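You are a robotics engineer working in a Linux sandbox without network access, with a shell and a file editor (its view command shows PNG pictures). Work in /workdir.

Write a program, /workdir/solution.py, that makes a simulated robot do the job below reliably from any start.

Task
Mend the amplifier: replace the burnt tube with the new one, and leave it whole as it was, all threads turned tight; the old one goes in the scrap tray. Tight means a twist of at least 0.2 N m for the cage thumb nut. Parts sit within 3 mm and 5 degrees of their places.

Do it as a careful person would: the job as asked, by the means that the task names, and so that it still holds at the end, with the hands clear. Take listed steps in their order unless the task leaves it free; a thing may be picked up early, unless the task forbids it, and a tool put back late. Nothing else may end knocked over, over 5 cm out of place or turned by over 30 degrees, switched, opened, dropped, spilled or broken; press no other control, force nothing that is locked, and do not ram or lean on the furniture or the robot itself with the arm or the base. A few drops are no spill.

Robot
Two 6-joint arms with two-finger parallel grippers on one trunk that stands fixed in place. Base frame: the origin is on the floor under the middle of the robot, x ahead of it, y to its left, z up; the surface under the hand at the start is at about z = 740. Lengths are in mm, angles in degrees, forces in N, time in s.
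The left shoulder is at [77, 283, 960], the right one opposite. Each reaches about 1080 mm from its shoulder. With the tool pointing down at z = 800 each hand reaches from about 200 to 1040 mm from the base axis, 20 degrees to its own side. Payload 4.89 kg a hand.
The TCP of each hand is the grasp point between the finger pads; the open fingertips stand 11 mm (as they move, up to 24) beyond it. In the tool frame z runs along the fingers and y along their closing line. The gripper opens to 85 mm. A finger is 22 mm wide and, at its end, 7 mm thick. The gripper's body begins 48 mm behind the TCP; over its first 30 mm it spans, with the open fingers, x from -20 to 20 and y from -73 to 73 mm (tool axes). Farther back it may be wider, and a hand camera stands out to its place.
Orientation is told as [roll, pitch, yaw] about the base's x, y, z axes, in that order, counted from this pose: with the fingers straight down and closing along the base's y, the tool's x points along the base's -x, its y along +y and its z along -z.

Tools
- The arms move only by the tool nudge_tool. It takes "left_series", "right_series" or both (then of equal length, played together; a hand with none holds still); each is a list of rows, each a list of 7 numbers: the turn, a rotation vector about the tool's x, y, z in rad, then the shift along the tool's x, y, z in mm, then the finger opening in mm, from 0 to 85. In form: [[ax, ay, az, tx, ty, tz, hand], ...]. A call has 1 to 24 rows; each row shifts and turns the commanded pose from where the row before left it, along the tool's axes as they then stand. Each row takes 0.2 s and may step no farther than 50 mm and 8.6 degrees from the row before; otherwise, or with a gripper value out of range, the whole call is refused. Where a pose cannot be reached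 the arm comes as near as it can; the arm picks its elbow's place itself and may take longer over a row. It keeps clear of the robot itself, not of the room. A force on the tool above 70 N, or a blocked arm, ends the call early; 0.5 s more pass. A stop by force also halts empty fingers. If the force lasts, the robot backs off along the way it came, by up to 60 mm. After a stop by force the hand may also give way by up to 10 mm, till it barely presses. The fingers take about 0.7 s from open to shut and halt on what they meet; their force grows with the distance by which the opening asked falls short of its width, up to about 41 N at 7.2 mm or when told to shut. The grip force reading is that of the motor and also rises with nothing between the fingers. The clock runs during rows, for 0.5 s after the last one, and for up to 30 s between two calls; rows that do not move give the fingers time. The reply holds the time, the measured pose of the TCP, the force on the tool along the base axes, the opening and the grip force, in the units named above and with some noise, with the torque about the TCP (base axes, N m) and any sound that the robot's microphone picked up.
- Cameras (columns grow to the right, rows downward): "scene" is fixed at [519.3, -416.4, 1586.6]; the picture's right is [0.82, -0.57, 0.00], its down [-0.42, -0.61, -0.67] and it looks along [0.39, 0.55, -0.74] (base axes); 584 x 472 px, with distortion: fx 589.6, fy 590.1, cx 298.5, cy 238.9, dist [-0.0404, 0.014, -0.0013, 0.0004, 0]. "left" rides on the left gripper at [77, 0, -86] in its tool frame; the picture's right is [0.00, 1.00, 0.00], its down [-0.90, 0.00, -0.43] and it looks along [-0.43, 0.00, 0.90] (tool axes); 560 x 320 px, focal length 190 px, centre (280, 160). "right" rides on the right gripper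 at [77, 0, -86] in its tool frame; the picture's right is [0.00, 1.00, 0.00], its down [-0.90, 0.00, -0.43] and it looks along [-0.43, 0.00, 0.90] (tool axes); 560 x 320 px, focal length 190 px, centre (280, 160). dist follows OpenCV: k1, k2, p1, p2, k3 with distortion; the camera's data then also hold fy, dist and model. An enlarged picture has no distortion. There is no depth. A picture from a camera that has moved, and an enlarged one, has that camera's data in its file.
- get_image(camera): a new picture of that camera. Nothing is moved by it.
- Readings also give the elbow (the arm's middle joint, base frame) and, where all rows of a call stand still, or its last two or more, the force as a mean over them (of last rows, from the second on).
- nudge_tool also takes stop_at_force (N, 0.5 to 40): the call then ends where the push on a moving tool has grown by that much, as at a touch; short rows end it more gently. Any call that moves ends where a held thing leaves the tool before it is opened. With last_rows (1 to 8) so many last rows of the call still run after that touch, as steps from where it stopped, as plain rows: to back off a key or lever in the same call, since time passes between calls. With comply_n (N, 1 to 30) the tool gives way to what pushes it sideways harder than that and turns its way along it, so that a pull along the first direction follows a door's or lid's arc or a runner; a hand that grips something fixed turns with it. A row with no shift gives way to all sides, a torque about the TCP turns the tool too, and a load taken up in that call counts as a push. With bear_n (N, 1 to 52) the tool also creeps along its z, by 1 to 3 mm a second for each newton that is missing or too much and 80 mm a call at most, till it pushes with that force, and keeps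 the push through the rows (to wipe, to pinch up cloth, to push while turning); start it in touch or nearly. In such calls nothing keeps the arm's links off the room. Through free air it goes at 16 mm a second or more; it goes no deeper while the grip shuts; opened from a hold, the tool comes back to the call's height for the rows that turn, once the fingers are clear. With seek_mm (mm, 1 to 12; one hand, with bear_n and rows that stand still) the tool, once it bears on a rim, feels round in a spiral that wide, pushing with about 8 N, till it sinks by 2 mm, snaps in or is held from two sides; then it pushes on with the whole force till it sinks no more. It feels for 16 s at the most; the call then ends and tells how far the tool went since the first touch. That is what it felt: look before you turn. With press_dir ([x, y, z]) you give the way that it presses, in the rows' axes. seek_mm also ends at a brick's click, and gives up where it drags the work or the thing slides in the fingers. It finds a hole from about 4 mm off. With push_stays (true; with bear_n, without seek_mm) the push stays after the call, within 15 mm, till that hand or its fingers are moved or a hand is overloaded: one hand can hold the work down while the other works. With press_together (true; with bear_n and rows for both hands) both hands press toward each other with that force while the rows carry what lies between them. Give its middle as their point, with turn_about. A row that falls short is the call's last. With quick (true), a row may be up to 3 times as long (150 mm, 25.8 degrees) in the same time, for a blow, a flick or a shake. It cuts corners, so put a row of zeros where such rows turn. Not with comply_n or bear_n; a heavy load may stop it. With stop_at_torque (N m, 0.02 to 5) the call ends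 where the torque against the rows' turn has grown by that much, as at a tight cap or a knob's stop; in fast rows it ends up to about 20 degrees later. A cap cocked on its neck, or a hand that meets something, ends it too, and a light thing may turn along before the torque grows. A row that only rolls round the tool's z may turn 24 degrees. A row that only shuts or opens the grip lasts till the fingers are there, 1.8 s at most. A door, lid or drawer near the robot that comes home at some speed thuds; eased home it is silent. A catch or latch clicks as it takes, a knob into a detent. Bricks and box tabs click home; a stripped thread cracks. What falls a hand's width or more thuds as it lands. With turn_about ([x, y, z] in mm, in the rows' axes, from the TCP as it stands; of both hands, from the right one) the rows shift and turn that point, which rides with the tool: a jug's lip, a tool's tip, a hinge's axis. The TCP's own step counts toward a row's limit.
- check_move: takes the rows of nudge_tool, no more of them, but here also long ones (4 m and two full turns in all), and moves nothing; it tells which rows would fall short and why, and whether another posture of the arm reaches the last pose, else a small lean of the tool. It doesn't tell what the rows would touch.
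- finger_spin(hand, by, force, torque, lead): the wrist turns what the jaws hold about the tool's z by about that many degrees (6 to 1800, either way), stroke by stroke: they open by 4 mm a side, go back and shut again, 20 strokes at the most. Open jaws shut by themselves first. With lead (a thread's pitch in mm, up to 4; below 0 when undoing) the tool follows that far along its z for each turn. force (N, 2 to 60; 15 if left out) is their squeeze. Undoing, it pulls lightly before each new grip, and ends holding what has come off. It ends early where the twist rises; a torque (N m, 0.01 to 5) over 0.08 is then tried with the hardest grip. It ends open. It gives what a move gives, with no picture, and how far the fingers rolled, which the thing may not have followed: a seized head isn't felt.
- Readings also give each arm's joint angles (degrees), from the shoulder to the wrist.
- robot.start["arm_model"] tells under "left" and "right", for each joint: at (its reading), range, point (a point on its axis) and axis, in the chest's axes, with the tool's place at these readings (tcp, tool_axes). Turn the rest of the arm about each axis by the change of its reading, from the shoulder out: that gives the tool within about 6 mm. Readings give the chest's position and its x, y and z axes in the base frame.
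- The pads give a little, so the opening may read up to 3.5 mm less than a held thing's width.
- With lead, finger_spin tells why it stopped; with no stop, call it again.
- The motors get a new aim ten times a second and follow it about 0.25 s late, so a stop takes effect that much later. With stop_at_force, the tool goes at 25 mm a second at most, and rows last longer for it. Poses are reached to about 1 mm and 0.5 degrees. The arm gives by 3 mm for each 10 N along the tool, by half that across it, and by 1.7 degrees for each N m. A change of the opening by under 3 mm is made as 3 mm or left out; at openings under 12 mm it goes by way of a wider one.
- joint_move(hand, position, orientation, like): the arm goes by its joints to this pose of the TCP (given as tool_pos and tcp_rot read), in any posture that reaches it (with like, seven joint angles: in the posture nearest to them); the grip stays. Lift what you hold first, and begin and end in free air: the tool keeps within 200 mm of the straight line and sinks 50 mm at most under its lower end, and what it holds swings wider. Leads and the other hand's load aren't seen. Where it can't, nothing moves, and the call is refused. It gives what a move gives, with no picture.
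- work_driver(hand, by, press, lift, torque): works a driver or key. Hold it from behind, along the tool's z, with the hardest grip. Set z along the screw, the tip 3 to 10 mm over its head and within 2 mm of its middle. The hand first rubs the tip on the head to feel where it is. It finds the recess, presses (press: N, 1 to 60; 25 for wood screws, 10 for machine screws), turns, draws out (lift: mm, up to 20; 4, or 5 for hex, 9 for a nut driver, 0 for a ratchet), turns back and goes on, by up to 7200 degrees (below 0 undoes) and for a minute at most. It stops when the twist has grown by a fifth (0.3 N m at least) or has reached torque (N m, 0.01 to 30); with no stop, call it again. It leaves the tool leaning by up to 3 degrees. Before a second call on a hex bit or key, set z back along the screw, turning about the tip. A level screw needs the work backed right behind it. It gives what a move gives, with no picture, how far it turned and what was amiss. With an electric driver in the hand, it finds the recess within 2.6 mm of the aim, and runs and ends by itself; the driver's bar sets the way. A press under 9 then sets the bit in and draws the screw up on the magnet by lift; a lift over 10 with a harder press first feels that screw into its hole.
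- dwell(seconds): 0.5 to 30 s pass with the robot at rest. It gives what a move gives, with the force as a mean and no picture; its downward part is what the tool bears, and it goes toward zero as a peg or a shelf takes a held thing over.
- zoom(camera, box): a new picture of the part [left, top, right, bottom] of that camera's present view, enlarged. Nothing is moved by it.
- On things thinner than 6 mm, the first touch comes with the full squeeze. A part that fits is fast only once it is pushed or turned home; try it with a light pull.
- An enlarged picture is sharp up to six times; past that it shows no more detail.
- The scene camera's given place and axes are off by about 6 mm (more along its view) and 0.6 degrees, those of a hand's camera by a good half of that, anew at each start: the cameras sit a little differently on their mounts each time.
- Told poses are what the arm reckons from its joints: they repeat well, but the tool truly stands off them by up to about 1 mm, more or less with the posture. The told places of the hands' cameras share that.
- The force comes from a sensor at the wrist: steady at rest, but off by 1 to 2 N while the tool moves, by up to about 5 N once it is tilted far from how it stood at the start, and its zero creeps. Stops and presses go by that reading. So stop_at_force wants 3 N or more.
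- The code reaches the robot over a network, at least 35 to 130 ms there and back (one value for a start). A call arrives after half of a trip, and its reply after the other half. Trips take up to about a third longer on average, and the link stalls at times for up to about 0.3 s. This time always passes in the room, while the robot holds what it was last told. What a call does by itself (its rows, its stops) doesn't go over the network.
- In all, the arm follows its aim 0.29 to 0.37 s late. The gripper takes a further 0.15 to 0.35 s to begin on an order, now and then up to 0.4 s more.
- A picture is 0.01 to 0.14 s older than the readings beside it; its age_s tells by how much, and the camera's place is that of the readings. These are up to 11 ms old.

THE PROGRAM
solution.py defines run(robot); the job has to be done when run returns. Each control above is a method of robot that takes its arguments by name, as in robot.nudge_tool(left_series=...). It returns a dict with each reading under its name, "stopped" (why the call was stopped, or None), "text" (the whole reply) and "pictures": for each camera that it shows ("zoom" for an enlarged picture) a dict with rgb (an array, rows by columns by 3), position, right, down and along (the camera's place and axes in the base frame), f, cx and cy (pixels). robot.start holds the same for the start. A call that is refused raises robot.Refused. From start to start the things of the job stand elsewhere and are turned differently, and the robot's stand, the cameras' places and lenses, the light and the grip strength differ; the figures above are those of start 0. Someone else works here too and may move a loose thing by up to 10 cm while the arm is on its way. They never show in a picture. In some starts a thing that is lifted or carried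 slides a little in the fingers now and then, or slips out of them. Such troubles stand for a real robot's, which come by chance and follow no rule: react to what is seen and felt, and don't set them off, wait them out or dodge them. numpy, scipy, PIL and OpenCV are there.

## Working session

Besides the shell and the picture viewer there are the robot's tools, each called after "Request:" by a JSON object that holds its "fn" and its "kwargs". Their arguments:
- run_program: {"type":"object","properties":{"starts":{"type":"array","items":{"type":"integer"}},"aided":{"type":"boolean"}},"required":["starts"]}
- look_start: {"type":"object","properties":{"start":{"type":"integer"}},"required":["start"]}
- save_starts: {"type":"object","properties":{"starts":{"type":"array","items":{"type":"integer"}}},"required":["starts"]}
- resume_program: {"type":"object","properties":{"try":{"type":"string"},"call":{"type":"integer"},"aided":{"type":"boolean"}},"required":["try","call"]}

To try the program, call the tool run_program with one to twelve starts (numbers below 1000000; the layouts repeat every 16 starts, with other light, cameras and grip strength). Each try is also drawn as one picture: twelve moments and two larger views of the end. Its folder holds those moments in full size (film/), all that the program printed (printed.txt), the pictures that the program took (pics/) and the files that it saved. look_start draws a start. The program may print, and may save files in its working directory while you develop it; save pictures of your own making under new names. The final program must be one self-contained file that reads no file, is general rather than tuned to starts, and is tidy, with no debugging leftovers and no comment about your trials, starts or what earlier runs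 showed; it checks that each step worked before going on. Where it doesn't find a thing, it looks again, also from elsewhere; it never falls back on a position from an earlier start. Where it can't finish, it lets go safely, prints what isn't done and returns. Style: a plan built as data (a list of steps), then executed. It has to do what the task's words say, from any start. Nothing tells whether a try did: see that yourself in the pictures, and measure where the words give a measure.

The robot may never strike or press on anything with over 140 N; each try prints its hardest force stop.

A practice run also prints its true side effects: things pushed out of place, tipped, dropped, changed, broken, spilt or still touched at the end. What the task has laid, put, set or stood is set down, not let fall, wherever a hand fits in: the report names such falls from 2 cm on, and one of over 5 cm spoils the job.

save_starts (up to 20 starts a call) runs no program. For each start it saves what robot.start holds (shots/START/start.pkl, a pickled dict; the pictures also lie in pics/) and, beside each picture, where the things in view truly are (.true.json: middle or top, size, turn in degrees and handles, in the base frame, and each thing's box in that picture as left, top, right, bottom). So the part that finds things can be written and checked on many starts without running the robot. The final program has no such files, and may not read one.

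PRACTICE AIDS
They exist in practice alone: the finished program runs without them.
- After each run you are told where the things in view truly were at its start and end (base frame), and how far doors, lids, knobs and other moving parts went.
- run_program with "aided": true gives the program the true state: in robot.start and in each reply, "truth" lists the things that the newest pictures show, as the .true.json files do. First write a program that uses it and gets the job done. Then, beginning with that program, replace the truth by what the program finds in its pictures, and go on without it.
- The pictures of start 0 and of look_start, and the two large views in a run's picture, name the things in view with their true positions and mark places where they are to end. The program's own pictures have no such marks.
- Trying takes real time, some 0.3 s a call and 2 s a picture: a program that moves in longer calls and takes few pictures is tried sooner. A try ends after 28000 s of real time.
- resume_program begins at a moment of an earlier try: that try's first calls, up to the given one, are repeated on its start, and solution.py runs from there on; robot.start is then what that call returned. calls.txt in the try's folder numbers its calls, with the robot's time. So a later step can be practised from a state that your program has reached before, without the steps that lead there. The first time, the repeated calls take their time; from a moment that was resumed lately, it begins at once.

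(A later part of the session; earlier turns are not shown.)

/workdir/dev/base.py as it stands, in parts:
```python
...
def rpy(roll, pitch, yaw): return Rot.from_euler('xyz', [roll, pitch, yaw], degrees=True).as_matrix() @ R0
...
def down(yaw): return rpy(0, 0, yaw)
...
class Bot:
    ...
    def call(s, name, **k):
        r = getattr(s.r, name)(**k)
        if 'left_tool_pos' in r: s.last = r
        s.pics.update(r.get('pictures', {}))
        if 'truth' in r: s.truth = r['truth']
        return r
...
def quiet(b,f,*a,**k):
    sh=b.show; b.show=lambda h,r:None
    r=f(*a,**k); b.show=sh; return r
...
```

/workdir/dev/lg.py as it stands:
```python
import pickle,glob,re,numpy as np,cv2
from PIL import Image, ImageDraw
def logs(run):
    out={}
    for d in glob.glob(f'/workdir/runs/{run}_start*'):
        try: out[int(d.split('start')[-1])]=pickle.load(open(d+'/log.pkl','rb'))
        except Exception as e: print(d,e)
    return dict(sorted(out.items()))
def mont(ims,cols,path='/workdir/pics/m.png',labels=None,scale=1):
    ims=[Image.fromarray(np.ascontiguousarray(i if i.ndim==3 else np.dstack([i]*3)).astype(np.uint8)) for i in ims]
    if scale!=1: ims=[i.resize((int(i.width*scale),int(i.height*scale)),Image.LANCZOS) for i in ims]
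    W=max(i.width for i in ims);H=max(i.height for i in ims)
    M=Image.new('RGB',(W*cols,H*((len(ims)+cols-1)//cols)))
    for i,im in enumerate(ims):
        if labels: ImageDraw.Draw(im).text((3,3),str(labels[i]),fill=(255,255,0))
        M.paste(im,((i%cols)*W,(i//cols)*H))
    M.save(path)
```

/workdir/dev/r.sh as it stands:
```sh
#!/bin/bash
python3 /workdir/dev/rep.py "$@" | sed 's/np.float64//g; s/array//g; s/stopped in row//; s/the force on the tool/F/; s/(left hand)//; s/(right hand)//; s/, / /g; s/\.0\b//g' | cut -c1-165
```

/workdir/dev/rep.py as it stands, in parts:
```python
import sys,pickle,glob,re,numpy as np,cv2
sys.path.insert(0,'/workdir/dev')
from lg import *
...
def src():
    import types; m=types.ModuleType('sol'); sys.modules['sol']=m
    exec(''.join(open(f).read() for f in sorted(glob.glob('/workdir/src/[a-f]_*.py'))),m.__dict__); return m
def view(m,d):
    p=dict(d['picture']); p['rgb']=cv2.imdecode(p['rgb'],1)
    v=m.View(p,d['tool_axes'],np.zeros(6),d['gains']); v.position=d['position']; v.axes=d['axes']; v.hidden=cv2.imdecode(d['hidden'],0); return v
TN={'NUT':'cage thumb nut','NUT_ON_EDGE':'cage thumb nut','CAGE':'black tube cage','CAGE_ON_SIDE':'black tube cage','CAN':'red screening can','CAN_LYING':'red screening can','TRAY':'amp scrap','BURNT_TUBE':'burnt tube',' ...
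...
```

Request:
{"fn": "run_program", "kwargs": {"starts": [32,33,34,35,36,37,38,39,40,41,42,43], "aided": true}}

```text
start 32: the program ran to its end; ended at 1208 s after 480 calls; force stops 0; side effects: none; picture: runs/018_start32/film.png
truly, at the start (base frame, mm): black tube cage middle [870.0, 140.0, 836.0], turned -90.0 degrees; new tube middle [857.0, -138.0, 762.0], turned -41.0 degrees; red screening can middle [870.0, 140.0, 833.0], turned -90.0 degrees; cage thumb nut middle [870.0, 214.0, 879.0], turned -90.0 degrees; cage thumb nut middle [870.0, 66.0, 879.0], turned -90.0 degrees; amp scrap top [960.0, -150.0, 755.0], turned -90.0 degrees
truly, at the end (base frame, mm): black tube cage middle [870.0, 139.0, 836.0], turned -90.0 degrees; red screening can middle [870.0, 140.0, 833.0], turned -90.0 degrees; cage thumb nut middle [870.0, 214.0, 879.0], turned -21.0 degrees; cage thumb nut middle [870.0, 66.0, 879.0], turned -160.0 degrees; burnt tube middle [961.0, -152.0, 766.0], turned 30.0 degrees; amp scrap top [960.0, -150.0, 755.0], turned -90.0 degrees
undo the left nut: the left nut has slipped from the fingers
undo the left nut: the fingers met something on the way to the left nut
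undo the left nut: the left nut is not to be seen
undo the left nut: the fingers met something on the way to the left nut
undo the left nut: the fingers met something on the way to the left nut
undo the left nut: the left nut is not to be seen
take off the cage: the cage has slipped from the fingers
pull the burnt tube: the burnt tube has slipped from the fingers
plug in the new tube: the new tube has slipped from the fingers
put on the cage: the cage has slipped from the fingers
put on the cage: the fingers missed the cage
tighten the left nut: the left nut was upside down
The amplifier is mended.

start 33: the program ran to its end; ended at 735 s after 294 calls; force stops 0; side effects: none; picture: runs/018_start33/film.png
truly, at the start (base frame, mm): black tube cage middle [870.0, 140.0, 836.0], turned -90.0 degrees; new tube middle [877.0, -113.0, 762.0], turned 26.0 degrees; red screening can middle [870.0, 140.0, 833.0], turned -90.0 degrees; cage thumb nut middle [870.0, 214.0, 879.0], turned -90.0 degrees; cage thumb nut middle [870.0, 66.0, 879.0], turned -90.0 degrees; amp scrap top [960.0, -150.0, 755.0], turned -90.0 degrees
truly, at the end (base frame, mm): black tube cage middle [695.0, 370.0, 776.0], turned -90.0 degrees; new tube middle [858.0, 118.0, 812.0], turned -99.0 degrees; red screening can middle [734.0, 180.0, 771.0], turned -90.0 degrees; cage thumb nut middle [844.0, 340.0, 757.0], turned 154.0 degrees; cage thumb nut middle [844.0, 429.0, 757.0], turned 89.0 degrees; burnt tube middle [961.0, -151.0, 766.0], turned 0.0 degrees; amp scrap top [960.0, -150.0, 755.0], turned -90.0 degrees
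pull the burnt tube: the burnt tube has slipped from the fingers
lay the burnt tube in the scrap tray: the burnt tube has slipped from the fingers
plug in the new tube: the new tube has slipped from the fingers
plug in the new tube: the fingers missed the new tube
plug in the new tube: the new tube is not to be seen
plug in the new tube: the fingers missed the new tube
plug in the new tube: the fingers missed the new tube
plug in the new tube: the new tube is not to be seen
plug in the new tube: the fingers missed the new tube
plug in the new tube: the fingers missed the new tube
Not done: plug in the new tube; put on the screening can; check the can and the amplifier's place; put on the cage; tighten the left nut; tighten the right nut; withdraw the hands

start 34: the program ran to its end; ended at 658 s after 271 calls; force stops 1, the hardest at 102 N; side effects: none; picture: runs/018_start34/film.png
truly, at the start (base frame, mm): black tube cage middle [870.0, 140.0, 836.0], turned -90.0 degrees; new tube middle [861.0, -121.0, 762.0], turned 38.0 degrees; red screening can middle [870.0, 140.0, 833.0], turned -90.0 degrees; cage thumb nut middle [870.0, 214.0, 879.0], turned -90.0 degrees; cage thumb nut middle [870.0, 66.0, 879.0], turned -90.0 degrees; amp scrap top [960.0, -150.0, 755.0], turned -90.0 degrees
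truly, at the end (base frame, mm): black tube cage middle [708.0, 393.0, 781.0], turned -33.0 degrees; new tube middle [862.0, -120.0, 762.0], turned 38.0 degrees; red screening can middle [746.0, 175.0, 771.0], turned -35.0 degrees; cage thumb nut middle [845.0, 341.0, 757.0], turned 154.0 degrees; cage thumb nut middle [845.0, 430.0, 757.0], turned 112.0 degrees; burnt tube middle [870.0, 128.0, 829.0], turned -88.0 degrees; amp scrap top [960.0, -150.0, 755.0], turned -90.0 degrees
undo the right nut: the right nut has slipped from the fingers
take off the cage: the cage has slipped from the fingers
take off the cage: the cage has slipped from the fingers
take off the cage: the cage is not to be seen
take off the cage: the cage has slipped from the fingers
take off the cage: the cage has slipped from the fingers
take off the cage: the cage is not to be seen
take off the screening can: the can has slipped from the fingers
pull the burnt tube: the fingers met something on the way to the burnt tube
pull the burnt tube: the fingers met something on the way to the burnt tube
pull the burnt tube: the fingers met something on the way to the burnt tube
pull the burnt tube: the fingers met something on the way to the burnt tube
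pull the burnt tube: the fingers met something on the way to the burnt tube
pull the burnt tube: the fingers met something on the way to the burnt tube
pull the burnt tube: the fingers met something on the way to the burnt tube
pull the burnt tube: the fingers met something on the way to the burnt tube
Not done: pull the burnt tube; lay the burnt tube in the scrap tray; fetch the new tube; plug in the new tube; put on the screening can; check the can and the amplifier's place; put on the cage; tighten the left nut; tighten the right nut; withdraw the hands

start 35: the program ran to its end; ended at 1093 s after 570 calls; force stops 0; side effects: none; picture: runs/018_start35/film.png
truly, at the start (base frame, mm): black tube cage middle [870.0, 190.0, 836.0], turned -90.0 degrees; new tube middle [829.0, 29.0, 762.0], turned -16.0 degrees; red screening can middle [870.0, 190.0, 833.0], turned -90.0 degrees; cage thumb nut middle [870.0, 264.0, 879.0], turned -90.0 degrees; cage thumb nut middle [870.0, 116.0, 879.0], turned -90.0 degrees; amp scrap top [960.0, -100.0, 755.0], turned -90.0 degrees
truly, at the end (base frame, mm): black tube cage middle [871.0, 190.0, 836.0], turned -90.0 degrees; new tube middle [870.0, 189.0, 829.0], turned 164.0 degrees; red screening can middle [870.0, 189.0, 833.0], turned -160.0 degrees; cage thumb nut middle [870.0, 263.0, 879.0], turned 176.0 degrees; cage thumb nut middle [871.0, 115.0, 879.0], turned -174.0 degrees; burnt tube middle [959.0, -99.0, 766.0], turned -30.0 degrees; amp scrap top [960.0, -100.0, 755.0], turned -90.0 degrees; amplifier chassis middle [895.0, 190.0, 818.0], turned -90.0 degrees
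put on the screening can: the can has slipped from the fingers
tighten the left nut: the left nut has slipped from the fingers
The amplifier is mended.

start 36: the program ran to its end; ended at 1353 s after 567 calls; force stops 1, the hardest at 99 N; side effects: none; picture: runs/018_start36/film.png
truly, at the start (base frame, mm): black tube cage middle [870.0, 140.0, 836.0], turned -90.0 degrees; new tube middle [808.0, -19.0, 762.0], turned 80.0 degrees; red screening can middle [870.0, 140.0, 833.0], turned -90.0 degrees; cage thumb nut middle [870.0, 214.0, 879.0], turned -90.0 degrees; cage thumb nut middle [870.0, 66.0, 879.0], turned -90.0 degrees; amp scrap top [951.0, -81.0, 755.0], turned -75.0 degrees
truly, at the end (base frame, mm): black tube cage middle [666.0, 453.0, 776.0], turned 0.0 degrees; new tube middle [833.0, 115.0, 811.0], turned -75.0 degrees; red screening can middle [735.0, 179.0, 771.0], turned -90.0 degrees; cage thumb nut middle [844.0, 340.0, 757.0], turned 95.0 degrees; cage thumb nut middle [846.0, 429.0, 757.0], turned 146.0 degrees; burnt tube middle [946.0, -83.0, 765.0], turned 30.0 degrees; amp scrap top [951.0, -81.0, 755.0], turned -75.0 degrees
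take off the cage: the cage has slipped from the fingers
take off the cage: the cage has slipped from the fingers
take off the cage: the cage is not to be seen
take off the cage: the cage has slipped from the fingers
take off the cage: the cage has slipped from the fingers
take off the cage: the cage is not to be seen
plug in the new tube: the new tube has slipped from the fingers
plug in the new tube: the new tube is not to be seen
plug in the new tube: the new tube is not to be seen
plug in the new tube: the new tube is not to be seen
plug in the new tube: the new tube is not to be seen
plug in the new tube: the new tube is not to be seen
plug in the new tube: the new tube is not to be seen
plug in the new tube: the new tube is not to be seen
Not done: plug in the new tube; put on the screening can; check the can and the amplifier's place; put on the cage; tighten the left nut; tighten the right nut; withdraw the hands

start 37: the program ran to its end; ended at 1181 s after 615 calls; force stops 0; side effects: none; picture: runs/018_start37/film.png
truly, at the start (base frame, mm): black tube cage middle [870.0, 140.0, 836.0], turned -90.0 degrees; new tube middle [881.0, -19.0, 762.0], turned 11.0 degrees; red screening can middle [870.0, 140.0, 833.0], turned -90.0 degrees; cage thumb nut middle [870.0, 214.0, 879.0], turned -90.0 degrees; cage thumb nut middle [870.0, 66.0, 879.0], turned -90.0 degrees; amp scrap top [960.0, -150.0, 755.0], turned -90.0 degrees
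truly, at the end (base frame, mm): 
undo the left nut: the left nut has slipped from the fingers
fetch the new tube: the new tube has slipped from the fingers
plug in the new tube: the new tube has slipped from the fingers
put on the cage: the cage has slipped from the fingers
put on the cage: the cage does not find its seat
put on the cage: the cage does not find its seat
put on the cage: the cage does not find its seat
put on the cage: the cage does not find its seat
put on the cage: the cage does not find its seat
put on the cage: the cage does not find its seat
put on the cage: the cage does not find its seat
Not done: put on the cage; tighten the left nut; tighten the right nut; withdraw the hands

start 38: the program ran to its end; ended at 883 s after 337 calls; force stops 0; side effects: none; picture: runs/018_start38/film.png
truly, at the start (base frame, mm): black tube cage middle [870.0, 140.0, 836.0], turned -90.0 degrees; new tube middle [835.0, -17.0, 762.0], turned -33.0 degrees; red screening can middle [870.0, 140.0, 833.0], turned -90.0 degrees; cage thumb nut middle [870.0, 214.0, 879.0], turned -90.0 degrees; cage thumb nut middle [870.0, 66.0, 879.0], turned -90.0 degrees; amp scrap top [960.0, -150.0, 755.0], turned -90.0 degrees
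truly, at the end (base frame, mm): black tube cage middle [869.0, 140.0, 836.0], turned -90.0 degrees; red screening can middle [869.0, 140.0, 833.0], turned -90.0 degrees; cage thumb nut middle [869.0, 214.0, 879.0], turned -160.0 degrees; cage thumb nut middle [869.0, 66.0, 879.0], turned -84.0 degrees; burnt tube middle [959.0, -149.0, 766.0], turned 30.0 degrees; amp scrap top [960.0, -150.0, 755.0], turned -90.0 degrees
lay the burnt tube in the scrap tray: the burnt tube has slipped from the fingers
fetch the new tube: the new tube has slipped from the fingers
tighten the right nut: the right nut has slipped from the fingers
The amplifier is mended.

start 39: the program ran to its end; ended at 1050 s after 430 calls; force stops 0; side effects: none; picture: runs/018_start39/film.png
truly, at the start (base frame, mm): black tube cage middle [870.0, 140.0, 836.0], turned -90.0 degrees; new tube middle [783.0, -3.0, 751.0], turned -92.0 degrees; red screening can middle [870.0, 140.0, 833.0], turned -90.0 degrees; cage thumb nut middle [870.0, 214.0, 879.0], turned -90.0 degrees; cage thumb nut middle [870.0, 66.0, 879.0], turned -90.0 degrees; amp scrap top [960.0, -150.0, 755.0], turned -90.0 degrees
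truly, at the end (base frame, mm): black tube cage middle [867.0, 141.0, 836.0], turned -90.0 degrees; new tube middle [868.0, 140.0, 829.0], turned 165.0 degrees; red screening can middle [868.0, 140.0, 833.0], turned -19.0 degrees; cage thumb nut middle [868.0, 214.0, 879.0], turned 148.0 degrees; cage thumb nut middle [868.0, 66.0, 879.0], turned 162.0 degrees; burnt tube middle [960.0, -154.0, 766.0], turned 0.0 degrees; amp scrap top [960.0, -150.0, 755.0], turned -90.0 degrees
undo the right nut: the right nut has slipped from the fingers
undo the right nut: the right nut is not to be seen
undo the right nut: the right nut is not to be seen
take off the cage: the cage has slipped from the fingers
take off the cage: the fingers met something on the way to the cage
take off the cage: the cage is not to be seen
take off the screening can: the can has slipped from the fingers
take off the screening can: the fingers missed the can
put on the cage: the cage has slipped from the fingers
The amplifier is mended.

start 40: the program ran to its end; ended at 883 s after 356 calls; force stops 0; side effects: none; picture: runs/018_start40/film.png
truly, at the start (base frame, mm): black tube cage middle [870.0, 140.0, 836.0], turned -90.0 degrees; new tube middle [887.0, -112.0, 762.0], turned -55.0 degrees; red screening can middle [870.0, 140.0, 833.0], turned -90.0 degrees; cage thumb nut middle [870.0, 214.0, 879.0], turned -90.0 degrees; cage thumb nut middle [870.0, 66.0, 879.0], turned -90.0 degrees; amp scrap top [960.0, -150.0, 755.0], turned -90.0 degrees
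truly, at the end (base frame, mm): black tube cage middle [870.0, 141.0, 836.0], turned -90.0 degrees; red screening can middle [870.0, 140.0, 833.0], turned -88.0 degrees; cage thumb nut middle [870.0, 214.0, 879.0], turned 171.0 degrees; cage thumb nut middle [870.0, 66.0, 879.0], turned -152.0 degrees; burnt tube middle [962.0, -152.0, 765.0], turned 0.0 degrees; amp scrap top [960.0, -150.0, 755.0], turned -90.0 degrees
pull the burnt tube: the burnt tube has slipped from the fingers
put on the screening can: the can has slipped from the fingers
tighten the left nut: the left nut has slipped from the fingers
tighten the left nut: the left nut is caught
tighten the right nut: the right nut has slipped from the fingers
The amplifier is mended.

start 41: the program ran to its end; ended at 658 s after 238 calls; force stops 0; side effects: none; picture: runs/018_start41/film.png
truly, at the start (base frame, mm): black tube cage middle [870.0, 140.0, 836.0], turned -90.0 degrees; new tube middle [849.0, -121.0, 762.0], turned -64.0 degrees; red screening can middle [870.0, 140.0, 833.0], turned -90.0 degrees; cage thumb nut middle [870.0, 214.0, 879.0], turned -90.0 degrees; cage thumb nut middle [870.0, 66.0, 879.0], turned -90.0 degrees; amp scrap top [932.0, -85.0, 755.0], turned -84.0 degrees
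truly, at the end (base frame, mm): black tube cage middle [695.0, 370.0, 776.0], turned -90.0 degrees; new tube middle [849.0, -122.0, 762.0], turned -63.0 degrees; red screening can middle [734.0, 179.0, 771.0], turned 0.0 degrees; cage thumb nut middle [846.0, 341.0, 757.0], turned 153.0 degrees; cage thumb nut middle [847.0, 436.0, 757.0], turned 87.0 degrees; burnt tube middle [866.0, -57.0, 773.0], turned 20.0 degrees; amp scrap top [932.0, -85.0, 755.0], turned -84.0 degrees
undo the right nut: the right nut has slipped from the fingers
take off the cage: the cage has slipped from the fingers
take off the screening can: the can has slipped from the fingers
lay the burnt tube in the scrap tray: the burnt tube has slipped from the fingers
lay the burnt tube in the scrap tray: no hand can get at the burnt tube
lay the burnt tube in the scrap tray: no hand can get at the burnt tube
lay the burnt tube in the scrap tray: no hand can get at the burnt tube
lay the burnt tube in the scrap tray: no hand can get at the burnt tube
lay the burnt tube in the scrap tray: no hand can get at the burnt tube
lay the burnt tube in the scrap tray: no hand can get at the burnt tube
lay the burnt tube in the scrap tray: no hand can get at the burnt tube
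Not done: lay the burnt tube in the scrap tray; fetch the new tube; plug in the new tube; put on the screening can; check the can and the amplifier's place; put on the cage; tighten the left nut; tighten the right nut; withdraw the hands

start 42: the program ran to its end; ended at 594 s after 211 calls; force stops 0; side effects: none; picture: runs/018_start42/film.png
truly, at the start (base frame, mm): black tube cage middle [870.0, 140.0, 836.0], turned -90.0 degrees; new tube middle [819.0, -34.0, 762.0], turned -10.0 degrees; red screening can middle [870.0, 140.0, 833.0], turned -90.0 degrees; cage thumb nut middle [870.0, 214.0, 879.0], turned -90.0 degrees; cage thumb nut middle [870.0, 66.0, 879.0], turned -90.0 degrees; amp scrap top [960.0, -150.0, 755.0], turned -90.0 degrees
truly, at the end (base frame, mm): black tube cage middle [696.0, 370.0, 776.0], turned -90.0 degrees; new tube middle [821.0, -34.0, 762.0], turned -11.0 degrees; red screening can middle [734.0, 182.0, 771.0], turned -88.0 degrees; cage thumb nut middle [846.0, 340.0, 757.0], turned 154.0 degrees; cage thumb nut middle [845.0, 430.0, 757.0], turned 146.0 degrees; burnt tube middle [899.0, -119.0, 761.0], turned -159.0 degrees; amp scrap top [960.0, -150.0, 755.0], turned -90.0 degrees
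pull the burnt tube: the burnt tube has slipped from the fingers
lay the burnt tube in the scrap tray: the burnt tube has slipped from the fingers
lay the burnt tube in the scrap tray: no hand can get at the burnt tube
lay the burnt tube in the scrap tray: no hand can get at the burnt tube
lay the burnt tube in the scrap tray: no hand can get at the burnt tube
lay the burnt tube in the scrap tray: no hand can get at the burnt tube
lay the burnt tube in the scrap tray: no hand can get at the burnt tube
lay the burnt tube in the scrap tray: no hand can get at the burnt tube
lay the burnt tube in the scrap tray: no hand can get at the burnt tube
Not done: lay the burnt tube in the scrap tray; fetch the new tube; plug in the new tube; put on the screening can; check the can and the amplifier's place; put on the cage; tighten the left nut; tighten the right nut; withdraw the hands

start 43: the program ran to its end; ended at 1123 s after 471 calls; force stops 1, the hardest at 106 N; side effects: none; picture: runs/018_start43/film.png
truly, at the start (base frame, mm): black tube cage middle [870.0, 140.0, 836.0], turned -90.0 degrees; new tube middle [883.0, -85.0, 762.0], turned 109.0 degrees; red screening can middle [870.0, 140.0, 833.0], turned -90.0 degrees; cage thumb nut middle [870.0, 214.0, 879.0], turned -90.0 degrees; cage thumb nut middle [870.0, 66.0, 879.0], turned -90.0 degrees; amp scrap top [960.0, -150.0, 755.0], turned -90.0 degrees; amplifier chassis middle [895.0, 140.0, 818.0], turned -90.0 degrees
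truly, at the end (base frame, mm): black tube cage middle [870.0, 139.0, 836.0], turned -90.0 degrees; red screening can middle [870.0, 140.0, 833.0], turned 161.0 degrees; cage thumb nut middle [870.0, 214.0, 879.0], turned 145.0 degrees; cage thumb nut middle [870.0, 66.0, 879.0], turned -178.0 degrees; burnt tube middle [959.0, -150.0, 765.0], turned 1.0 degrees; amp scrap top [960.0, -150.0, 755.0], turned -90.0 degrees
undo the right nut: the right nut has slipped from the fingers
take off the cage: the cage has slipped from the fingers
take off the screening can: the can has slipped from the fingers
lay the burnt tube in the scrap tray: the burnt tube has slipped from the fingers
put on the cage: the cage has slipped from the fingers
put on the cage: the cage has slipped from the fingers
put on the cage: the cage is not to be seen
put on the cage: the cage has slipped from the fingers
tighten the right nut: the right nut has slipped from the fingers
The amplifier is mended.
```

```bash
cd /workdir; cat > dev/tr.py <<'EOF'
import sys; sys.path.insert(0,'/workdir/dev')
from rep import *
# tr.py RUN [starts]: troubles and slips
L=logs(sys.argv[1]); ks=list(map(int,sys.argv[2:])) or list(L)
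def ap(a,b): return np.hypot(a[0]-b[0],a[1]-b[1])
for k in ks:
    l=L[k]; print('--',k); last=None; slip=None; prev=None
    for e in l:
        if e['t']=='call' and 'pos' in e:
            last=e
            if e['stopped'] and np.linalg.norm(e['F'])>30 or 'above' in (e['stopped'] or ''): print('  FORCE',e['n'],e['pos'],e['rot'],e['F'],e['stopped'][:70])
        if e['t']=='slip': slip=e
        if e['t']=='trouble':
            s=''
            if slip:
                nm=[v for kk,v in TN.items() if kk in e['text']][0]; T=[t for t in slip['truth'] if t['name']==nm]
                s=('' if slip['fake'] else 'REAL ')+str([(np.int32(t['centre']).tolist(),int(t['yaw']),t['tilt']) for t in T]).replace(' ',''); slip=None
            line=e['text'].replace('the ','').replace('has slipped from fingers','SLIP')+' '+'/'.join(e['where'][:-1])
            print(' ',e['n'],'"' if line==prev and not s else line,np.int32(last['pos']).tolist() if line!=prev or s else '',s); prev=line
EOF
python3 dev/tr.py 018 32 33 34 35 36 37 39 40 41 42 43 | cut -c1-190
```

```text
-- 32
  82 left nut SLIP undo_nut/park/set_down/travel [850, 307, 852] [([843,279,764],-143,142),([870,66,879],-90,0)]
  91 fingers met something on way to left nut gather/fetch/pick_anyhow/pick [841, 276, 815] 
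  98 left nut is not to be seen gather/fetch [828, 157, 950] 
  107 fingers met something on way to left nut gather/fetch/pick_anyhow/pick [841, 277, 816] 
  112 "  
  118 left nut is not to be seen gather/fetch [828, 155, 952] 
  162 cage SLIP take_off/park/set_down/travel [811, 215, 965] [([749,194,766],-85,90)]
  204 burnt tube SLIP take_off/park/set_down/travel [692, 30, 800] []
  250 new tube SLIP plug_in_new_tube/feel_in/travel [798, 102, 861] [([746,107,751],88,90)]
  315 cage SLIP put_on_cage/feel_in/travel [846, 173, 966] [([726,166,766],-78,90)]
  361 fingers missed cage put_on_cage/pick_upright/pick [703, 384, 842] 
  400 left nut was upside down  [659, -52, 798] 
-- 33
  132 burnt tube SLIP take_off/park/set_down/travel [764, 79, 836] [([755,118,751],106,90)]
  159 burnt tube SLIP scrap_burnt_tube/set_down/travel [809, -76, 809] [([820,-74,762],179,90)]
  207 new tube SLIP plug_in_new_tube/feel_in/travel [829, 123, 909] [([858,118,812],-99,83)]
  232 fingers missed new tube gather/fetch/pick_anyhow/pick [832, 253, 863] 
  246 new tube is not to be seen gather/fetch [883, 5, 876] 
  256 fingers missed new tube gather/fetch/pick_anyhow/pick [831, 260, 863] 
  263 "  
  276 new tube is not to be seen gather/fetch [883, 1, 875] 
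  286 fingers missed new tube gather/fetch/pick_anyhow/pick [832, 251, 863] 
  293 "  
-- 34
  107 right nut SLIP undo_nut/park/set_down/travel [845, 407, 813] [([845,341,757],154,0),([836,408,763],-136,90)]
  137 cage SLIP take_off/park/set_down/travel [789, 247, 901] [([726,243,766],-95,90)]
  147 cage SLIP gather/fetch/park/set_down/travel [700, 349, 817] REAL [([696,346,766],123,90)]
  153 cage is not to be seen gather/fetch [665, 216, 970] 
  181 cage SLIP gather/stand_up/tip/park/set_down/travel [713, 403, 826] 
  195 cage SLIP gather/fetch/park/set_down/travel [692, 368, 816] REAL [([691,373,766],-11,90)]
  202 cage is not to be seen gather/fetch [669, 247, 972] 
  237 can SLIP take_off/park/set_down/travel [849, 146, 928] [([870,128,834],-95,0)]
  249 fingers met something on way to burnt tube take_off/grip_fitted [829, 140, 864] 
  252 "  
  255 "  
  258 "  
  261 "  
  264 "  
  267 "  
  270 "  
-- 35
  198 can SLIP put_on_can/feel_in/travel [869, 189, 925] [([870,190,834],-91,0)]
  492 left nut SLIP screw_on_nut/feel_in/travel [856, 334, 882] [([858,332,757],149,0),([845,479,757],147,0)]
-- 36
  116 cage SLIP take_off/park/set_down/travel [824, 196, 968] [([721,203,766],-84,90)]
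  145 cage SLIP gather/stand_up/tip/park/set_down/travel [705, 385, 828] REAL [([732,339,772],53,90)]
  152 cage is not to be seen gather/fetch [687, 239, 958] 
  167 cage SLIP gather/fetch/park/set_down/travel [716, 353, 818] REAL [([717,346,766],108,90)]
  176 cage SLIP gather/fetch/park/set_down [696, 369, 816] REAL [([718,359,766],-120,90)]
  183 cage is not to be seen gather/fetch [673, 248, 972] 
  268 new tube SLIP plug_in_new_tube/feel_in/travel [816, 115, 911] [([833,115,811],-75,90)]
  314 new tube is not to be seen gather/fetch [766, 527, 815] 
  342 "  
  399 "  
  443 "  
  472 "  
  519 "  
  565 "  
-- 37
  78 left nut SLIP undo_nut/park/set_down/travel [856, 285, 892] [([857,284,757],167,0),([870,66,879],-90,0)]
  164 new tube SLIP fetch_new_tube/fetch/park/set_down/travel [815, -13, 854] [([811,-10,762],61,89)]
  194 new tube SLIP plug_in_new_tube/feel_in/travel [742, 63, 798] [([761,86,751],142,90)]
  270 cage SLIP put_on_cage/feel_in/travel [830, 189, 968] [([690,238,776],-103,180)]
  323 cage does not find its seat put_on_cage [869, 138, 940] 
  371 "  
  421 "  
  463 "  
  515 "  
  564 "  
  610 "  
-- 39
  110 right nut SLIP undo_nut/park/set_down/travel [849, 362, 814] [([845,340,757],99,0),([848,362,761],158,38)]
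  128 right nut is not to be seen gather/fetch [911, 414, 818] 
  129 "  
  155 cage SLIP take_off/park/set_down/travel [768, 273, 883] [([764,276,776],-93,0)]
  170 fingers met something on way to cage gather/fetch/pick_anyhow/pick [764, 276, 843] 
  184 cage is not to be seen gather/fetch [747, 241, 925] 
  209 can SLIP take_off/park/set_down/travel [792, 163, 870] [([748,163,754],-90,90)]
  218 fingers missed can gather/fetch/pick_anyhow/pick [764, 164, 834] 
  346 cage SLIP put_on_cage/feel_in/travel [757, 287, 837] [([756,294,776],-91,0)]
-- 40
  129 burnt tube SLIP take_off/park/set_down/travel [758, 75, 829] [([757,75,751],-46,90)]
  190 can SLIP put_on_can/feel_in/travel [870, 141, 928] [([870,139,834],-113,0)]
  237 left nut SLIP screw_on_nut/feel_in/travel [870, 214, 927] [([870,214,885],-143,0),([846,428,757],147,0)]
  242 left nut is caught gather [870, 213, 900] 
  292 right nut SLIP screw_on_nut/feel_in/travel [869, 88, 926] [([870,214,879],171,0),([869,91,879],-153,0)]
-- 41
  106 right nut SLIP undo_nut/park/set_down/travel [852, 316, 851] [([846,341,757],153,0),([849,319,762],88,44)]
  125 cage SLIP take_off/park/set_down/travel [870, 140, 945] [([870,140,836],-90,0)]
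  141 can SLIP take_off/park/set_down/travel [734, 180, 833] [([736,84,754],-118,90)]
  188 burnt tube SLIP scrap_burnt_tube/set_down/travel [863, -65, 817] [([866,-57,773],20,90)]
  196 no hand can get at burnt tube gather [797, -94, 825] 
  202 "  
  208 "  
  216 "  
  222 "  
  228 "  
  236 "  
-- 42
  130 burnt tube SLIP take_off/park/set_down/travel [775, 86, 850] [([749,160,751],-63,90)]
  161 burnt tube SLIP scrap_burnt_tube/set_down/travel [896, -122, 822] [([899,-119,761],-159,90)]
  168 no hand can get at burnt tube gather [872, -70, 812] 
  174 "  
  180 "  
  188 "  
  194 "  
  200 "  
  209 "  
-- 43
  108 right nut SLIP undo_nut/park/set_down/travel [849, 362, 812] [([845,340,757],98,0),([852,364,760],155,28)]
  126 cage SLIP take_off/park/set_down/travel [710, 350, 843] [([713,352,776],-89,0)]
  143 can SLIP take_off/park/set_down/travel [792, 162, 870] [([765,161,754],-89,90)]
  195 burnt tube SLIP scrap_burnt_tube/set_down/travel [728, -33, 785] [([729,-22,750],7,90)]
  277 cage SLIP put_on_cage/feel_in/travel [774, 265, 881] REAL [([744,308,776],-90,0)]
  291 cage SLIP gather/fetch/park/set_down/travel [694, 368, 844] REAL [([703,351,776],-86,0)]
  297 cage is not to be seen gather/fetch [672, 248, 971] 
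  320 cage SLIP put_on_cage/feel_in/travel [857, 156, 967] [([867,164,847],-83,9)]
  431 right nut SLIP screw_on_nut/feel_in/travel [867, 110, 926] [([870,214,879],145,0),([867,120,879],144,0)]
```

```bash
cd /workdir; dev/r.sh 018 34 137 153 | grep -v "^       " | cut -c1-170; dev/r.sh 018 36 139 152 | grep -v "^       "| cut -c1-170;  dev/r.sh 018 43 292 297 | cut -c1-170
```

```text
   SLIP
   TROUBLE the cage has slipped from the fingers take_off/park/set_down/travel/check_hold
138 348.6 l [7] [789.6 303.3 883.1] [0.1 12.1 90] F [0 -0.4 0.5] T -0.01 w 85.2  
   measure CAGE_ON_SIDE [789.8 246.3 791.9] -> [([730.61 242.3  791.89]) (-97) (0.55)] ok ([726 243 766] -95 90)
140 351.3 l [7] [730.9 299.4 882.9] [0.4 11.9 90.1] F [-0.2 -0.3 0.8] T -0.01 w 85.2  
   measure CAGE_ON_SIDE [730.6 242.3 791.9] -> [([725.81 242.3  791.89]) (-95) (0.8)] ok ([726 243 766] -95 90)
142 354.1 l [8] [725.8 241.9 826.9] [0.3 -0.1 84.9] F [-0.7 -0.2 0.3] T 0.01 w 85.2  
143 356.7 l [9 5] [726 242 791.7] [0.3 -0.1 84.9] F [-0.5 -0.3 0.8] T 0.01 w 85.2  
144 358.8 l [1] [725.9 242 791.8] [0.3 -0.1 84.9] F [0.3 -0.4 0.5] T -0.04 w 72.7  
145 364.6 l [24] [700.2 349.4 817.7] [-0.1 0.1 -61] F [-0.2 -0.7 0.5] T 0.01 w 61.9  24 : the held thing left the tool; 
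   SLIP
   TROUBLE the cage has slipped from the fingers gather/fetch/park/set_down/travel/check_hold
148 370.1 l [13] [560.3 399.9 980] [0.1 0 0.1] F [-0.2 -0.2 0.4] T 0 w 85.2  
149 377.8 r [24] [579.1 189.1 1002.1] [9.5 -16.8 39.8] F [1 1.4 0.1] T 0.03 w 85.2  
150 380 r [10] [595.5 326.3 1006.3] [12.8 -22 56.2] F [3.1 -5.3 0] T 0.31 w 85.2  8 : F passed i stops so far: 1 the hardest at 102 N
151 381.1 r [2] [594.9 325.7 1029.4] [12 -21.1 55.3] F [0.3 -5.8 -3.8] T 0.39 w 85.2  stops so far: 1 the hardest at 102 N
152 385.5 r [18] [665.4 216.3 970.6] [0.3 0.5 -40.5] F [-0.5 1.4 0.7] T 0.04 w 85.2  stops so far: 1 the hardest at 102 N
   spots black [([680. 324.]) ([507. -10.])]
   spots black [([698. 333.]) ([479. -10.]) ([485. 150.])]
   TROUBLE the cage is not to be seen gather/fetch/find
140 373.1 l [17] [695.7 367 827.6] [0.3 0 89.3] F [-0.3 0 0.3] T 0.01 w 85.2  
141 375.6 l [9 5] [696 366.7 791.7] [0.3 0 89.3] F [0 0.1 0.5] T 0.02 w 85.2  
142 377.9 l [1] [695.8 366.7 791.8] [0.2 0 89.3] F [-0.3 -0.3 3.1] T 0.09 w 72.8  
143 381.1 l [23] [705 385.9 828.6] [-35.5 -0.1 24.8] F [-0.1 -0.9 -0.1] T 0.05 w 47.5  13 : the held thing left the tool; 
   SLIP
   TROUBLE the cage has slipped from the fingers gather/stand_up/tip/park/set_down/travel/check_hold
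146 386.8 l [14] [560 399.7 980] [0 -0.1 0] F [0.2 0 0.5] T -0.01 w 85.2  
147 395.2 r [24] [609.8 180.6 1002.9] [9.7 -17.2 17.6] F [-0.1 -0.5 -0.1] T 0.05 w 85.2  
148 398 r [10] [648.5 368.6 1016.1] [15 -26.9 26.9] F [-9.6 -42.9 -13.9] T 2.08 w 82.8  
149 399.1 r [2] [649.5 370.3 1029.4] [12.3 -26.7 28.7] F [-12.4 -46.7 -32.4] T 2.49 w 81.2  
150 402.8 r [14] [690.4 239.6 959] [12.2 11.5 -37.7] F [-1.3 -0.2 -0.2] T -0.03 w 85.2  
151 404 r [2] [687.9 239.9 958] [12.2 11.5 -37.6] F [-0.3 0 -0.2] T 0 w 85.2  
   spots black [([718. 321.]) ([505. 183.])]
   spots black [([454. 174.]) ([733. 330.])]
   TROUBLE the cage is not to be seen gather/fetch/find
292 698.4 l [16] [560.2 399.8 979.7] [0 -0.1 0] F [-0.1 0.1 -0.6] T -0.01 w 84.8  
293 706.4 r [24] [583.9 178.7 1003.9] [9.6 -16.3 17.5] F [0.6 0.6 -0.4] T 0.01 w 85.2  
294 708.5 r [11] [609.3 319.4 1016.1] [16.7 -23.4 24.7] F [2.9 -0.6 -0.7] T -0.15 w 85.2  8 : F passed i stops so far: 1 the hardest at 106 N
295 709.7 r [2] [606.6 308.5 1040.1] [15.4 -22.8 23.8] F [0.8 0.1 -1.1] T -0.02 w 85.2  stops so far: 1 the hardest at 106 N
296 713.3 r [14] [672.3 248.4 971.3] [12 0 -39.9] F [0.7 0.8 -0.3] T 0.02 w 85.2  stops so far: 1 the hardest at 106 N
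   spots black [([679. 347.]) ([512. 179.])]
   spots black [([695. 363.]) ([487. 164.])]
   TROUBLE the cage is not to be seen gather/fetch/find
```

```bash
cd /workdir; dev/r.sh 018 38 | grep -A12 "take off the cage" | cut -c1-100; python3 - <<'EOF'
import sys; sys.path.insert(0,'/workdir/dev')
from rep import *
m=src(); L=logs('018'); ims=[];labs=[]
def add(k,n,name=None,ok=False):
    e=[e for e in L[k] if e['n']>=n and 'view' in e and (not name or e.get('name')==name) and (not ok or e['out'])][0]; v=view(m,e['view'])
    ims.append(cv2.resize(np.array(v.picture['rgb']),(420,240))); labs.append(f"{k} {e['n']} {e.get('name','spots')} {'' if 'raw' not in e or e['raw'] is None else round(e['raw'][-1],2)}")
add(33,207); add(33,212,'NEW_TUBE',True); add(36,268); add(37,271,'CAGE',True); add(37,290,'CAGE',True); add(41,189,'BURNT_TUBE',True); add(42,162,'BURNT_TUBE',True); add(32,83); add(39,111); add(39,160,'CAGE',True); add(39,210,'CAN_LYING',True); add(43,321)
mont(ims,3,labels=labs)
EOF
```

```text
== take off the cage 288.5
105 292.9 l [18] [868.9 139.4 903.4] [0 0 90.2] F [0.3 0.1 0.2] T -0.01 w 76.4  
106 295.4 l [9 5] [868.7 139.9 867] [0 0 90.2] F [0.5 -0.3 0.7] T 0 w 76.4  
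107 297.6 l [1] [868.9 139.9 867.2] [-0.1 0.1 90.1] F [0.2 -0.2 0.8] T -0.01 w 52  
108 300 l [8 12] [868.9 139.8 899.6] [-0.1 0.1 90.1] F [0.4 -0.7 -2.2] T -0.03 w 52  
109 305 l [21] [693.6 369.6 843.3] [-0.1 0 90.1] F [0.4 -0.7 -2.2] T -0.01 w 52  
110 307.9 l [14 4] [694.4 369.7 807.1] [-0.1 0.1 90.1] F [0.4 0 -1.1] T -0.04 w 52  12 : F changed 
111 309.5 l [1] [694.3 369.8 807.3] [-0.1 0.1 90.1] F [0.5 -0.1 0.3] T -0.03 w 76.4  
112 311 l [4] [694 369.9 852.5] [-0.1 0.1 90.1] F [0.1 -0.2 -0.5] T -0.03 w 76.4  
== take off the screening can 311
113 315 l [16] [869.3 140 893.9] [0.1 -0.1 90.2] F [0 0 -0.2] T -0.03 w 42.4  
114 317.6 l [9 5] [869.5 140.2 858.5] [0.1 -0.1 90.2] F [0 -0.4 0] T -0.01 w 42.4  
115 319.6 l [1] [870 140.2 858.2] [0 -0.1 90.2] F [2.5 -1 0.4] T -0.02 w 28  
```

View /workdir/pics/m.png

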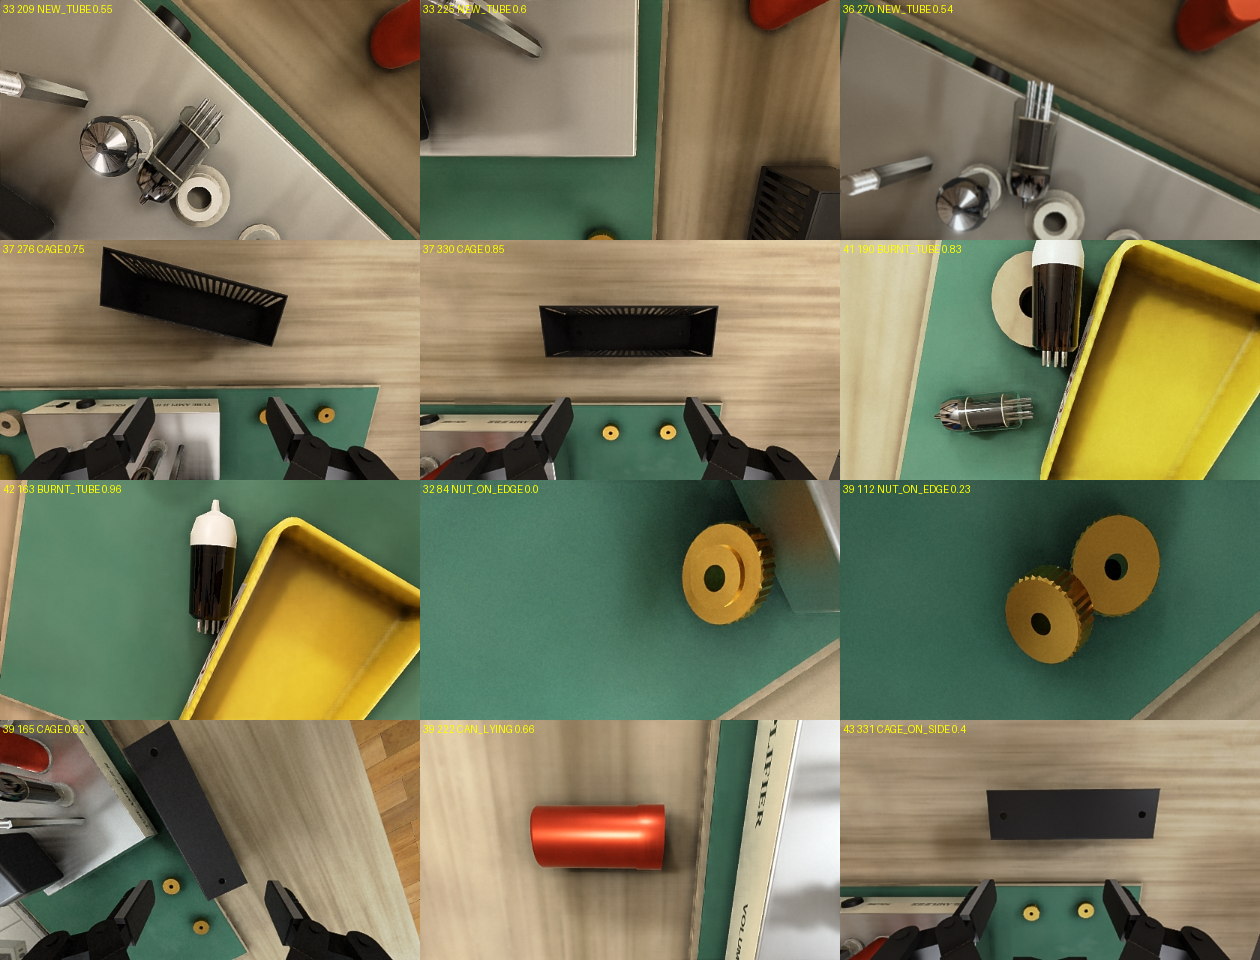

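```bash
cd /workdir; cat dev/mk.sh; sed -n 1,12p dev/e9.py | cut -c1-200; grep -n "^def \|^class \|    def " dev/base.py | head -30; sed -n 135,139p runs/018_start34/calls.txt | cut -c1-150
```

```text
#!/bin/bash
cd /workdir/dev; cat base.py $1 > ../solution.py
def run(robot):
    b = Bot(robot); h='left'; b.open[h]=40; q=lambda *a,**k: quiet(b,b.move,*a,**k)
    def sh(tag,r): print(tag,r['clock'],r['left_tool_pos'],r['left_tcp_rot'][2],'F',r['left_force'],'T',r['left_ft_torque'][2],'w',r['left_width'],r['left_grasp_force'],(r['stopped'] or '')[:60],[l fo
    def roll(deg,w,**k):
        n=int(np.ceil(abs(deg)/23.9)); r=b.call('nudge_tool',left_series=[[0,0,float(np.radians(deg/n)),0,0,0,w]]*n,**k); return r
    q(h,[850,320,940],down(0),grip=40); tr(b,'nut')
    c=[t for t in things(b,'nut') if abs(t['centre'][1]-320)<20][0]['centre']
    exact(b,h,np.array([c[0],c[1],800.]),down(0)); q(h,[c[0],c[1],778.0],down(0)); quiet(b,b.grip,h,0)
    q(h,[c[0],c[1],930],down(0)); q(h,[870,214,930],down(0))
    q(h,[870,214,920],down(140)); exact(b,h,np.array([870,214,916.]),down(140)); tr(b,'nut')
    r=q(h,[870,214,900],down(140),step=2,stop_at_force=4); sh('touch',r); tr(b,'nut')
    p,R=b.pose(h); z=p[2]
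4:def rotv(v): return Rot.from_rotvec(v).as_matrix()
5:def rpy(roll, pitch, yaw): return Rot.from_euler('xyz', [roll, pitch, yaw], degrees=True).as_matrix() @ R0
6:def to_rpy(R): return Rot.from_matrix(R @ R0.T).as_euler('xyz', degrees=True)
7:def down(yaw): return rpy(0, 0, yaw)
8:class Kin:
9:    def __init__(s, start, hand):
19:    def fk(s, q):
26:    def ik(s, p, R, q0):
36:def unit(v): v=np.asarray(v,float); return v/np.linalg.norm(v)
37:class Bot:
38:    def __init__(s, robot):
42:    def call(s, name, **k):
48:    def pose(s, h):
50:    def rows(s, h, way, grip, step=40, turn=8):
60:    def move(s, h, p, R=None, grip=None, step=40, turn=8, **k):
69:    def grip(s, h, w):
72:    def show(s, h, r):
74:    def cam(s, h):
78:    def zoom_at(s, cam, p, half):
83:def project(c, p):
87:def things(b, name): return [t for t in b.truth if name in t['name']]
88:def tr(b,name,cam='left'):
91:def leaned(heading, lean):
93:def quiet(b,f,*a,**k):
96:def exact(b,h,p,R):
135 344.3 s nudge_tool
136 346.4 s dwell
137 346.4 s get_image
138 348.6 s nudge_tool
139 348.7 s zoom
```

```bash
cd /workdir; cat > dev/e10.py <<'EOF'
def run(robot):
    b = Bot(robot); h='left'; b.open[h]=85; q=lambda *a,**k: quiet(b,b.move,*a,**k)
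    def cage():
        t=[t for t in robot.get_image(camera='left')['truth'] if 'black' in t['name']][0]; return np.array(t['centre']),t['yaw'],t['tilt']
    q(h,[726,243,900],down(85),grip=85)
    for off,depth,w in ((0,15,0),(0,15,70),(0,8,70),(84,25,0),(0,30,0)):
        c,yaw,tilt=cage(); yaw=yaw%180; d=np.array([np.cos(np.radians(yaw)),np.sin(np.radians(yaw)),0]); p=c+off*d; p[2]=792-depth+14.5
        q(h,p+[0,0,60],down(yaw),grip=85); q(h,p,down(yaw),step=10); quiet(b,b.grip,h,w)
        r=q(h,p+[0,0,15],down(yaw),step=8); out=[]
        for i in range(6):
            r=b.call('nudge_tool',left_series=[[0,0,0,0,0,0,w]]*8); out.append((r['left_width'],round(r['left_force'][2])))
            if r['left_width']<60: break
        print(off,depth,w,c,yaw,tilt,r['left_grasp_force'],out,cage())
        q(h,p+[0,0,2],down(yaw),step=8,stop_at_force=5); quiet(b,b.grip,h,85); q(h,p+[0,0,90],down(yaw))
EOF
dev/mk.sh e10.py; sed -n 37,47p dev/base.py | cut -c1-200
```

```text
class Bot:
    def __init__(s, robot):
        s.r = robot; s.last = robot.start; s.n=0; s.cmd={}
        s.open = {h: min(85, max(0,s.last[h+'_width'])) for h in ('left','right')}
        s.pics = dict(robot.start.get('pictures',{})); s.truth=robot.start.get('truth')
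    def call(s, name, **k):
        r = getattr(s.r, name)(**k)
        if 'left_tool_pos' in r: s.last = r
        s.pics.update(r.get('pictures', {}))
        if 'truth' in r: s.truth = r['truth']
        return r
```

Request:
{"fn": "resume_program", "kwargs": {"try": "018_start34", "call": 137, "aided": true}}

```text
start 34: the program ran to its end; ended at 468 s after 76 calls; force stops 0; side effects: none; picture: runs/019_start34/film.png
truly, at the start (base frame, mm): black tube cage middle [870.0, 140.0, 836.0], turned -90.0 degrees; new tube middle [861.0, -121.0, 762.0], turned 38.0 degrees; red screening can middle [870.0, 140.0, 833.0], turned -90.0 degrees; cage thumb nut middle [870.0, 214.0, 879.0], turned -90.0 degrees; cage thumb nut middle [870.0, 66.0, 879.0], turned -90.0 degrees; amp scrap top [960.0, -150.0, 755.0], turned -90.0 degrees
truly, at the end (base frame, mm): black tube cage middle [727.0, 243.0, 766.0], turned -95.0 degrees; new tube middle [862.0, -120.0, 762.0], turned 38.0 degrees; red screening can middle [872.0, 128.0, 833.0], turned -88.0 degrees; cage thumb nut middle [845.0, 341.0, 757.0], turned 154.0 degrees; cage thumb nut middle [845.0, 430.0, 757.0], turned 112.0 degrees; amp scrap top [960.0, -150.0, 755.0], turned -90.0 degrees; amplifier chassis middle [897.0, 129.0, 818.0], turned -88.0 degrees; amplifier repair board middle [940.0, 140.0, 751.0], turned -90.0 degrees
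0 15 0 [726. 243. 766.] 85.0 90 46.3 [(72.7, -2), (72.7, -2), (72.7, -2), (72.7, -2), (72.7, -2), (72.7, -2)] (array([726., 243., 781.]), -95.0, 90)
0 15 70 [726. 243. 766.] 85.0 90 18.6 [(72.7, -3), (72.7, -2), (72.7, -3), (72.7, -3), (72.7, -2), (72.7, -3)] (array([726., 243., 781.]), -95.0, 90)
0 8 70 [726. 243. 766.] 85.0 90 18.3 [(72.7, -2), (72.7, -2), (72.7, -2), (72.7, -2), (72.7, -2), (72.7, -2)] (array([726., 243., 781.]), -95.0, 90)
84 25 0 [727. 243. 766.] 85.0 90 46.3 [(72.7, -3), (72.7, -3), (72.7, -3), (72.7, -3), (72.7, -2), (72.7, -3)] (array([727., 243., 781.]), -95.0, 90)
0 30 0 [727. 243. 766.] 85.0 90 46.2 [(72.5, -2), (72.5, -2), (72.5, -2), (72.5, -2), (72.5, -2), (72.5, -2)] (array([727., 243., 781.]), -95.0, 90)
```

```bash
cd /workdir; cat > dev/e10.py <<'EOF'
def run(robot):
    b = Bot(robot); h='left'; b.open[h]=85; q=lambda *a,**k: quiet(b,b.move,*a,**k)
    def cage():
        t=[t for t in robot.get_image(camera='left')['truth'] if 'black' in t['name']][0]; return np.array(t['centre']),t['yaw'],t['tilt']
    q(h,[726,243,900],down(85),grip=85)
    for off,depth,w in ((0,15,0),(0,15,70),(0,28,0),(84,25,0)):
        c,yaw,tilt=cage(); yaw=(yaw+60)%180-60; d=np.array([np.cos(np.radians(yaw)),np.sin(np.radians(yaw)),0]); p=c+off*d; p[2]=792-depth+14.5
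        q(h,p+[0,0,60],down(yaw),grip=85); q(h,p,down(yaw),step=10); quiet(b,b.grip,h,w)
        r=q(h,p+[0,0,25],down(yaw),step=8); out=[]; P=np.array([660,370,p[2]+35])
        for R in (down(90),down(-60),down(90),rpy(66,0,130),down(90),rpy(-66,0,-30),down(90)):
            r=q(h,P,R,turn=7.5); out.append((r['left_width'],cage()[2]))
            if r['left_width']<66: break
        print(off,depth,w,c,yaw,tilt,out,cage())
        if r['left_width']>66: q(h,P-[0,0,40],down(90),step=8,stop_at_force=5)
        quiet(b,b.grip,h,85); q(h,P+[0,0,100],down(0))
EOF
dev/mk.sh e10.py
```

```text
(no output)
```

Request:
{"fn": "resume_program", "kwargs": {"try": "018_start34", "call": 137, "aided": true}}

```text
start 34: the program ran to its end; ended at 501 s after 90 calls; force stops 0; side effects: none; picture: runs/020_start34/film.png
truly, at the start (base frame, mm): black tube cage middle [870.0, 140.0, 836.0], turned -90.0 degrees; new tube middle [861.0, -121.0, 762.0], turned 38.0 degrees; red screening can middle [870.0, 140.0, 833.0], turned -90.0 degrees; cage thumb nut middle [870.0, 214.0, 879.0], turned -90.0 degrees; cage thumb nut middle [870.0, 66.0, 879.0], turned -90.0 degrees; amp scrap top [960.0, -150.0, 755.0], turned -90.0 degrees
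truly, at the end (base frame, mm): black tube cage middle [660.0, 286.0, 766.0], turned -90.0 degrees; new tube middle [862.0, -120.0, 762.0], turned 38.0 degrees; red screening can middle [872.0, 128.0, 833.0], turned -88.0 degrees; cage thumb nut middle [845.0, 341.0, 757.0], turned 154.0 degrees; cage thumb nut middle [845.0, 430.0, 757.0], turned 112.0 degrees; amp scrap top [960.0, -150.0, 755.0], turned -90.0 degrees; amplifier chassis middle [897.0, 129.0, 818.0], turned -88.0 degrees; amplifier repair board middle [940.0, 140.0, 751.0], turned -90.0 degrees
0 15 0 [726. 243. 766.] 85.0 90 [(72.7, 90), (72.7, 91), (72.7, 90), (72.7, 24), (72.7, 90), (72.7, 157), (72.7, 90)] (array([660., 370., 802.]), -90.0, 90)
0 15 70 [660. 370. 766.] 90.0 90 [(72.7, 90), (72.7, 90), (72.7, 90), (72.7, 24), (72.7, 90), (72.7, 157), (72.7, 90)] (array([661., 370., 801.]), -90.0, 90)
0 28 0 [661. 370. 766.] 90.0 90 [(72.5, 90), (72.5, 91), (72.5, 91), (72.5, 24), (72.5, 91), (33.1, 90)] (array([691., 351., 766.]), -109.0, 90)
84 25 0 [699. 347. 766.] 70.0 90 [(72.7, 90), (72.7, 90), (72.7, 90), (72.7, 24), (72.7, 90), (72.7, 156), (72.7, 90)] (array([661., 286., 801.]), -90.0, 90)
```

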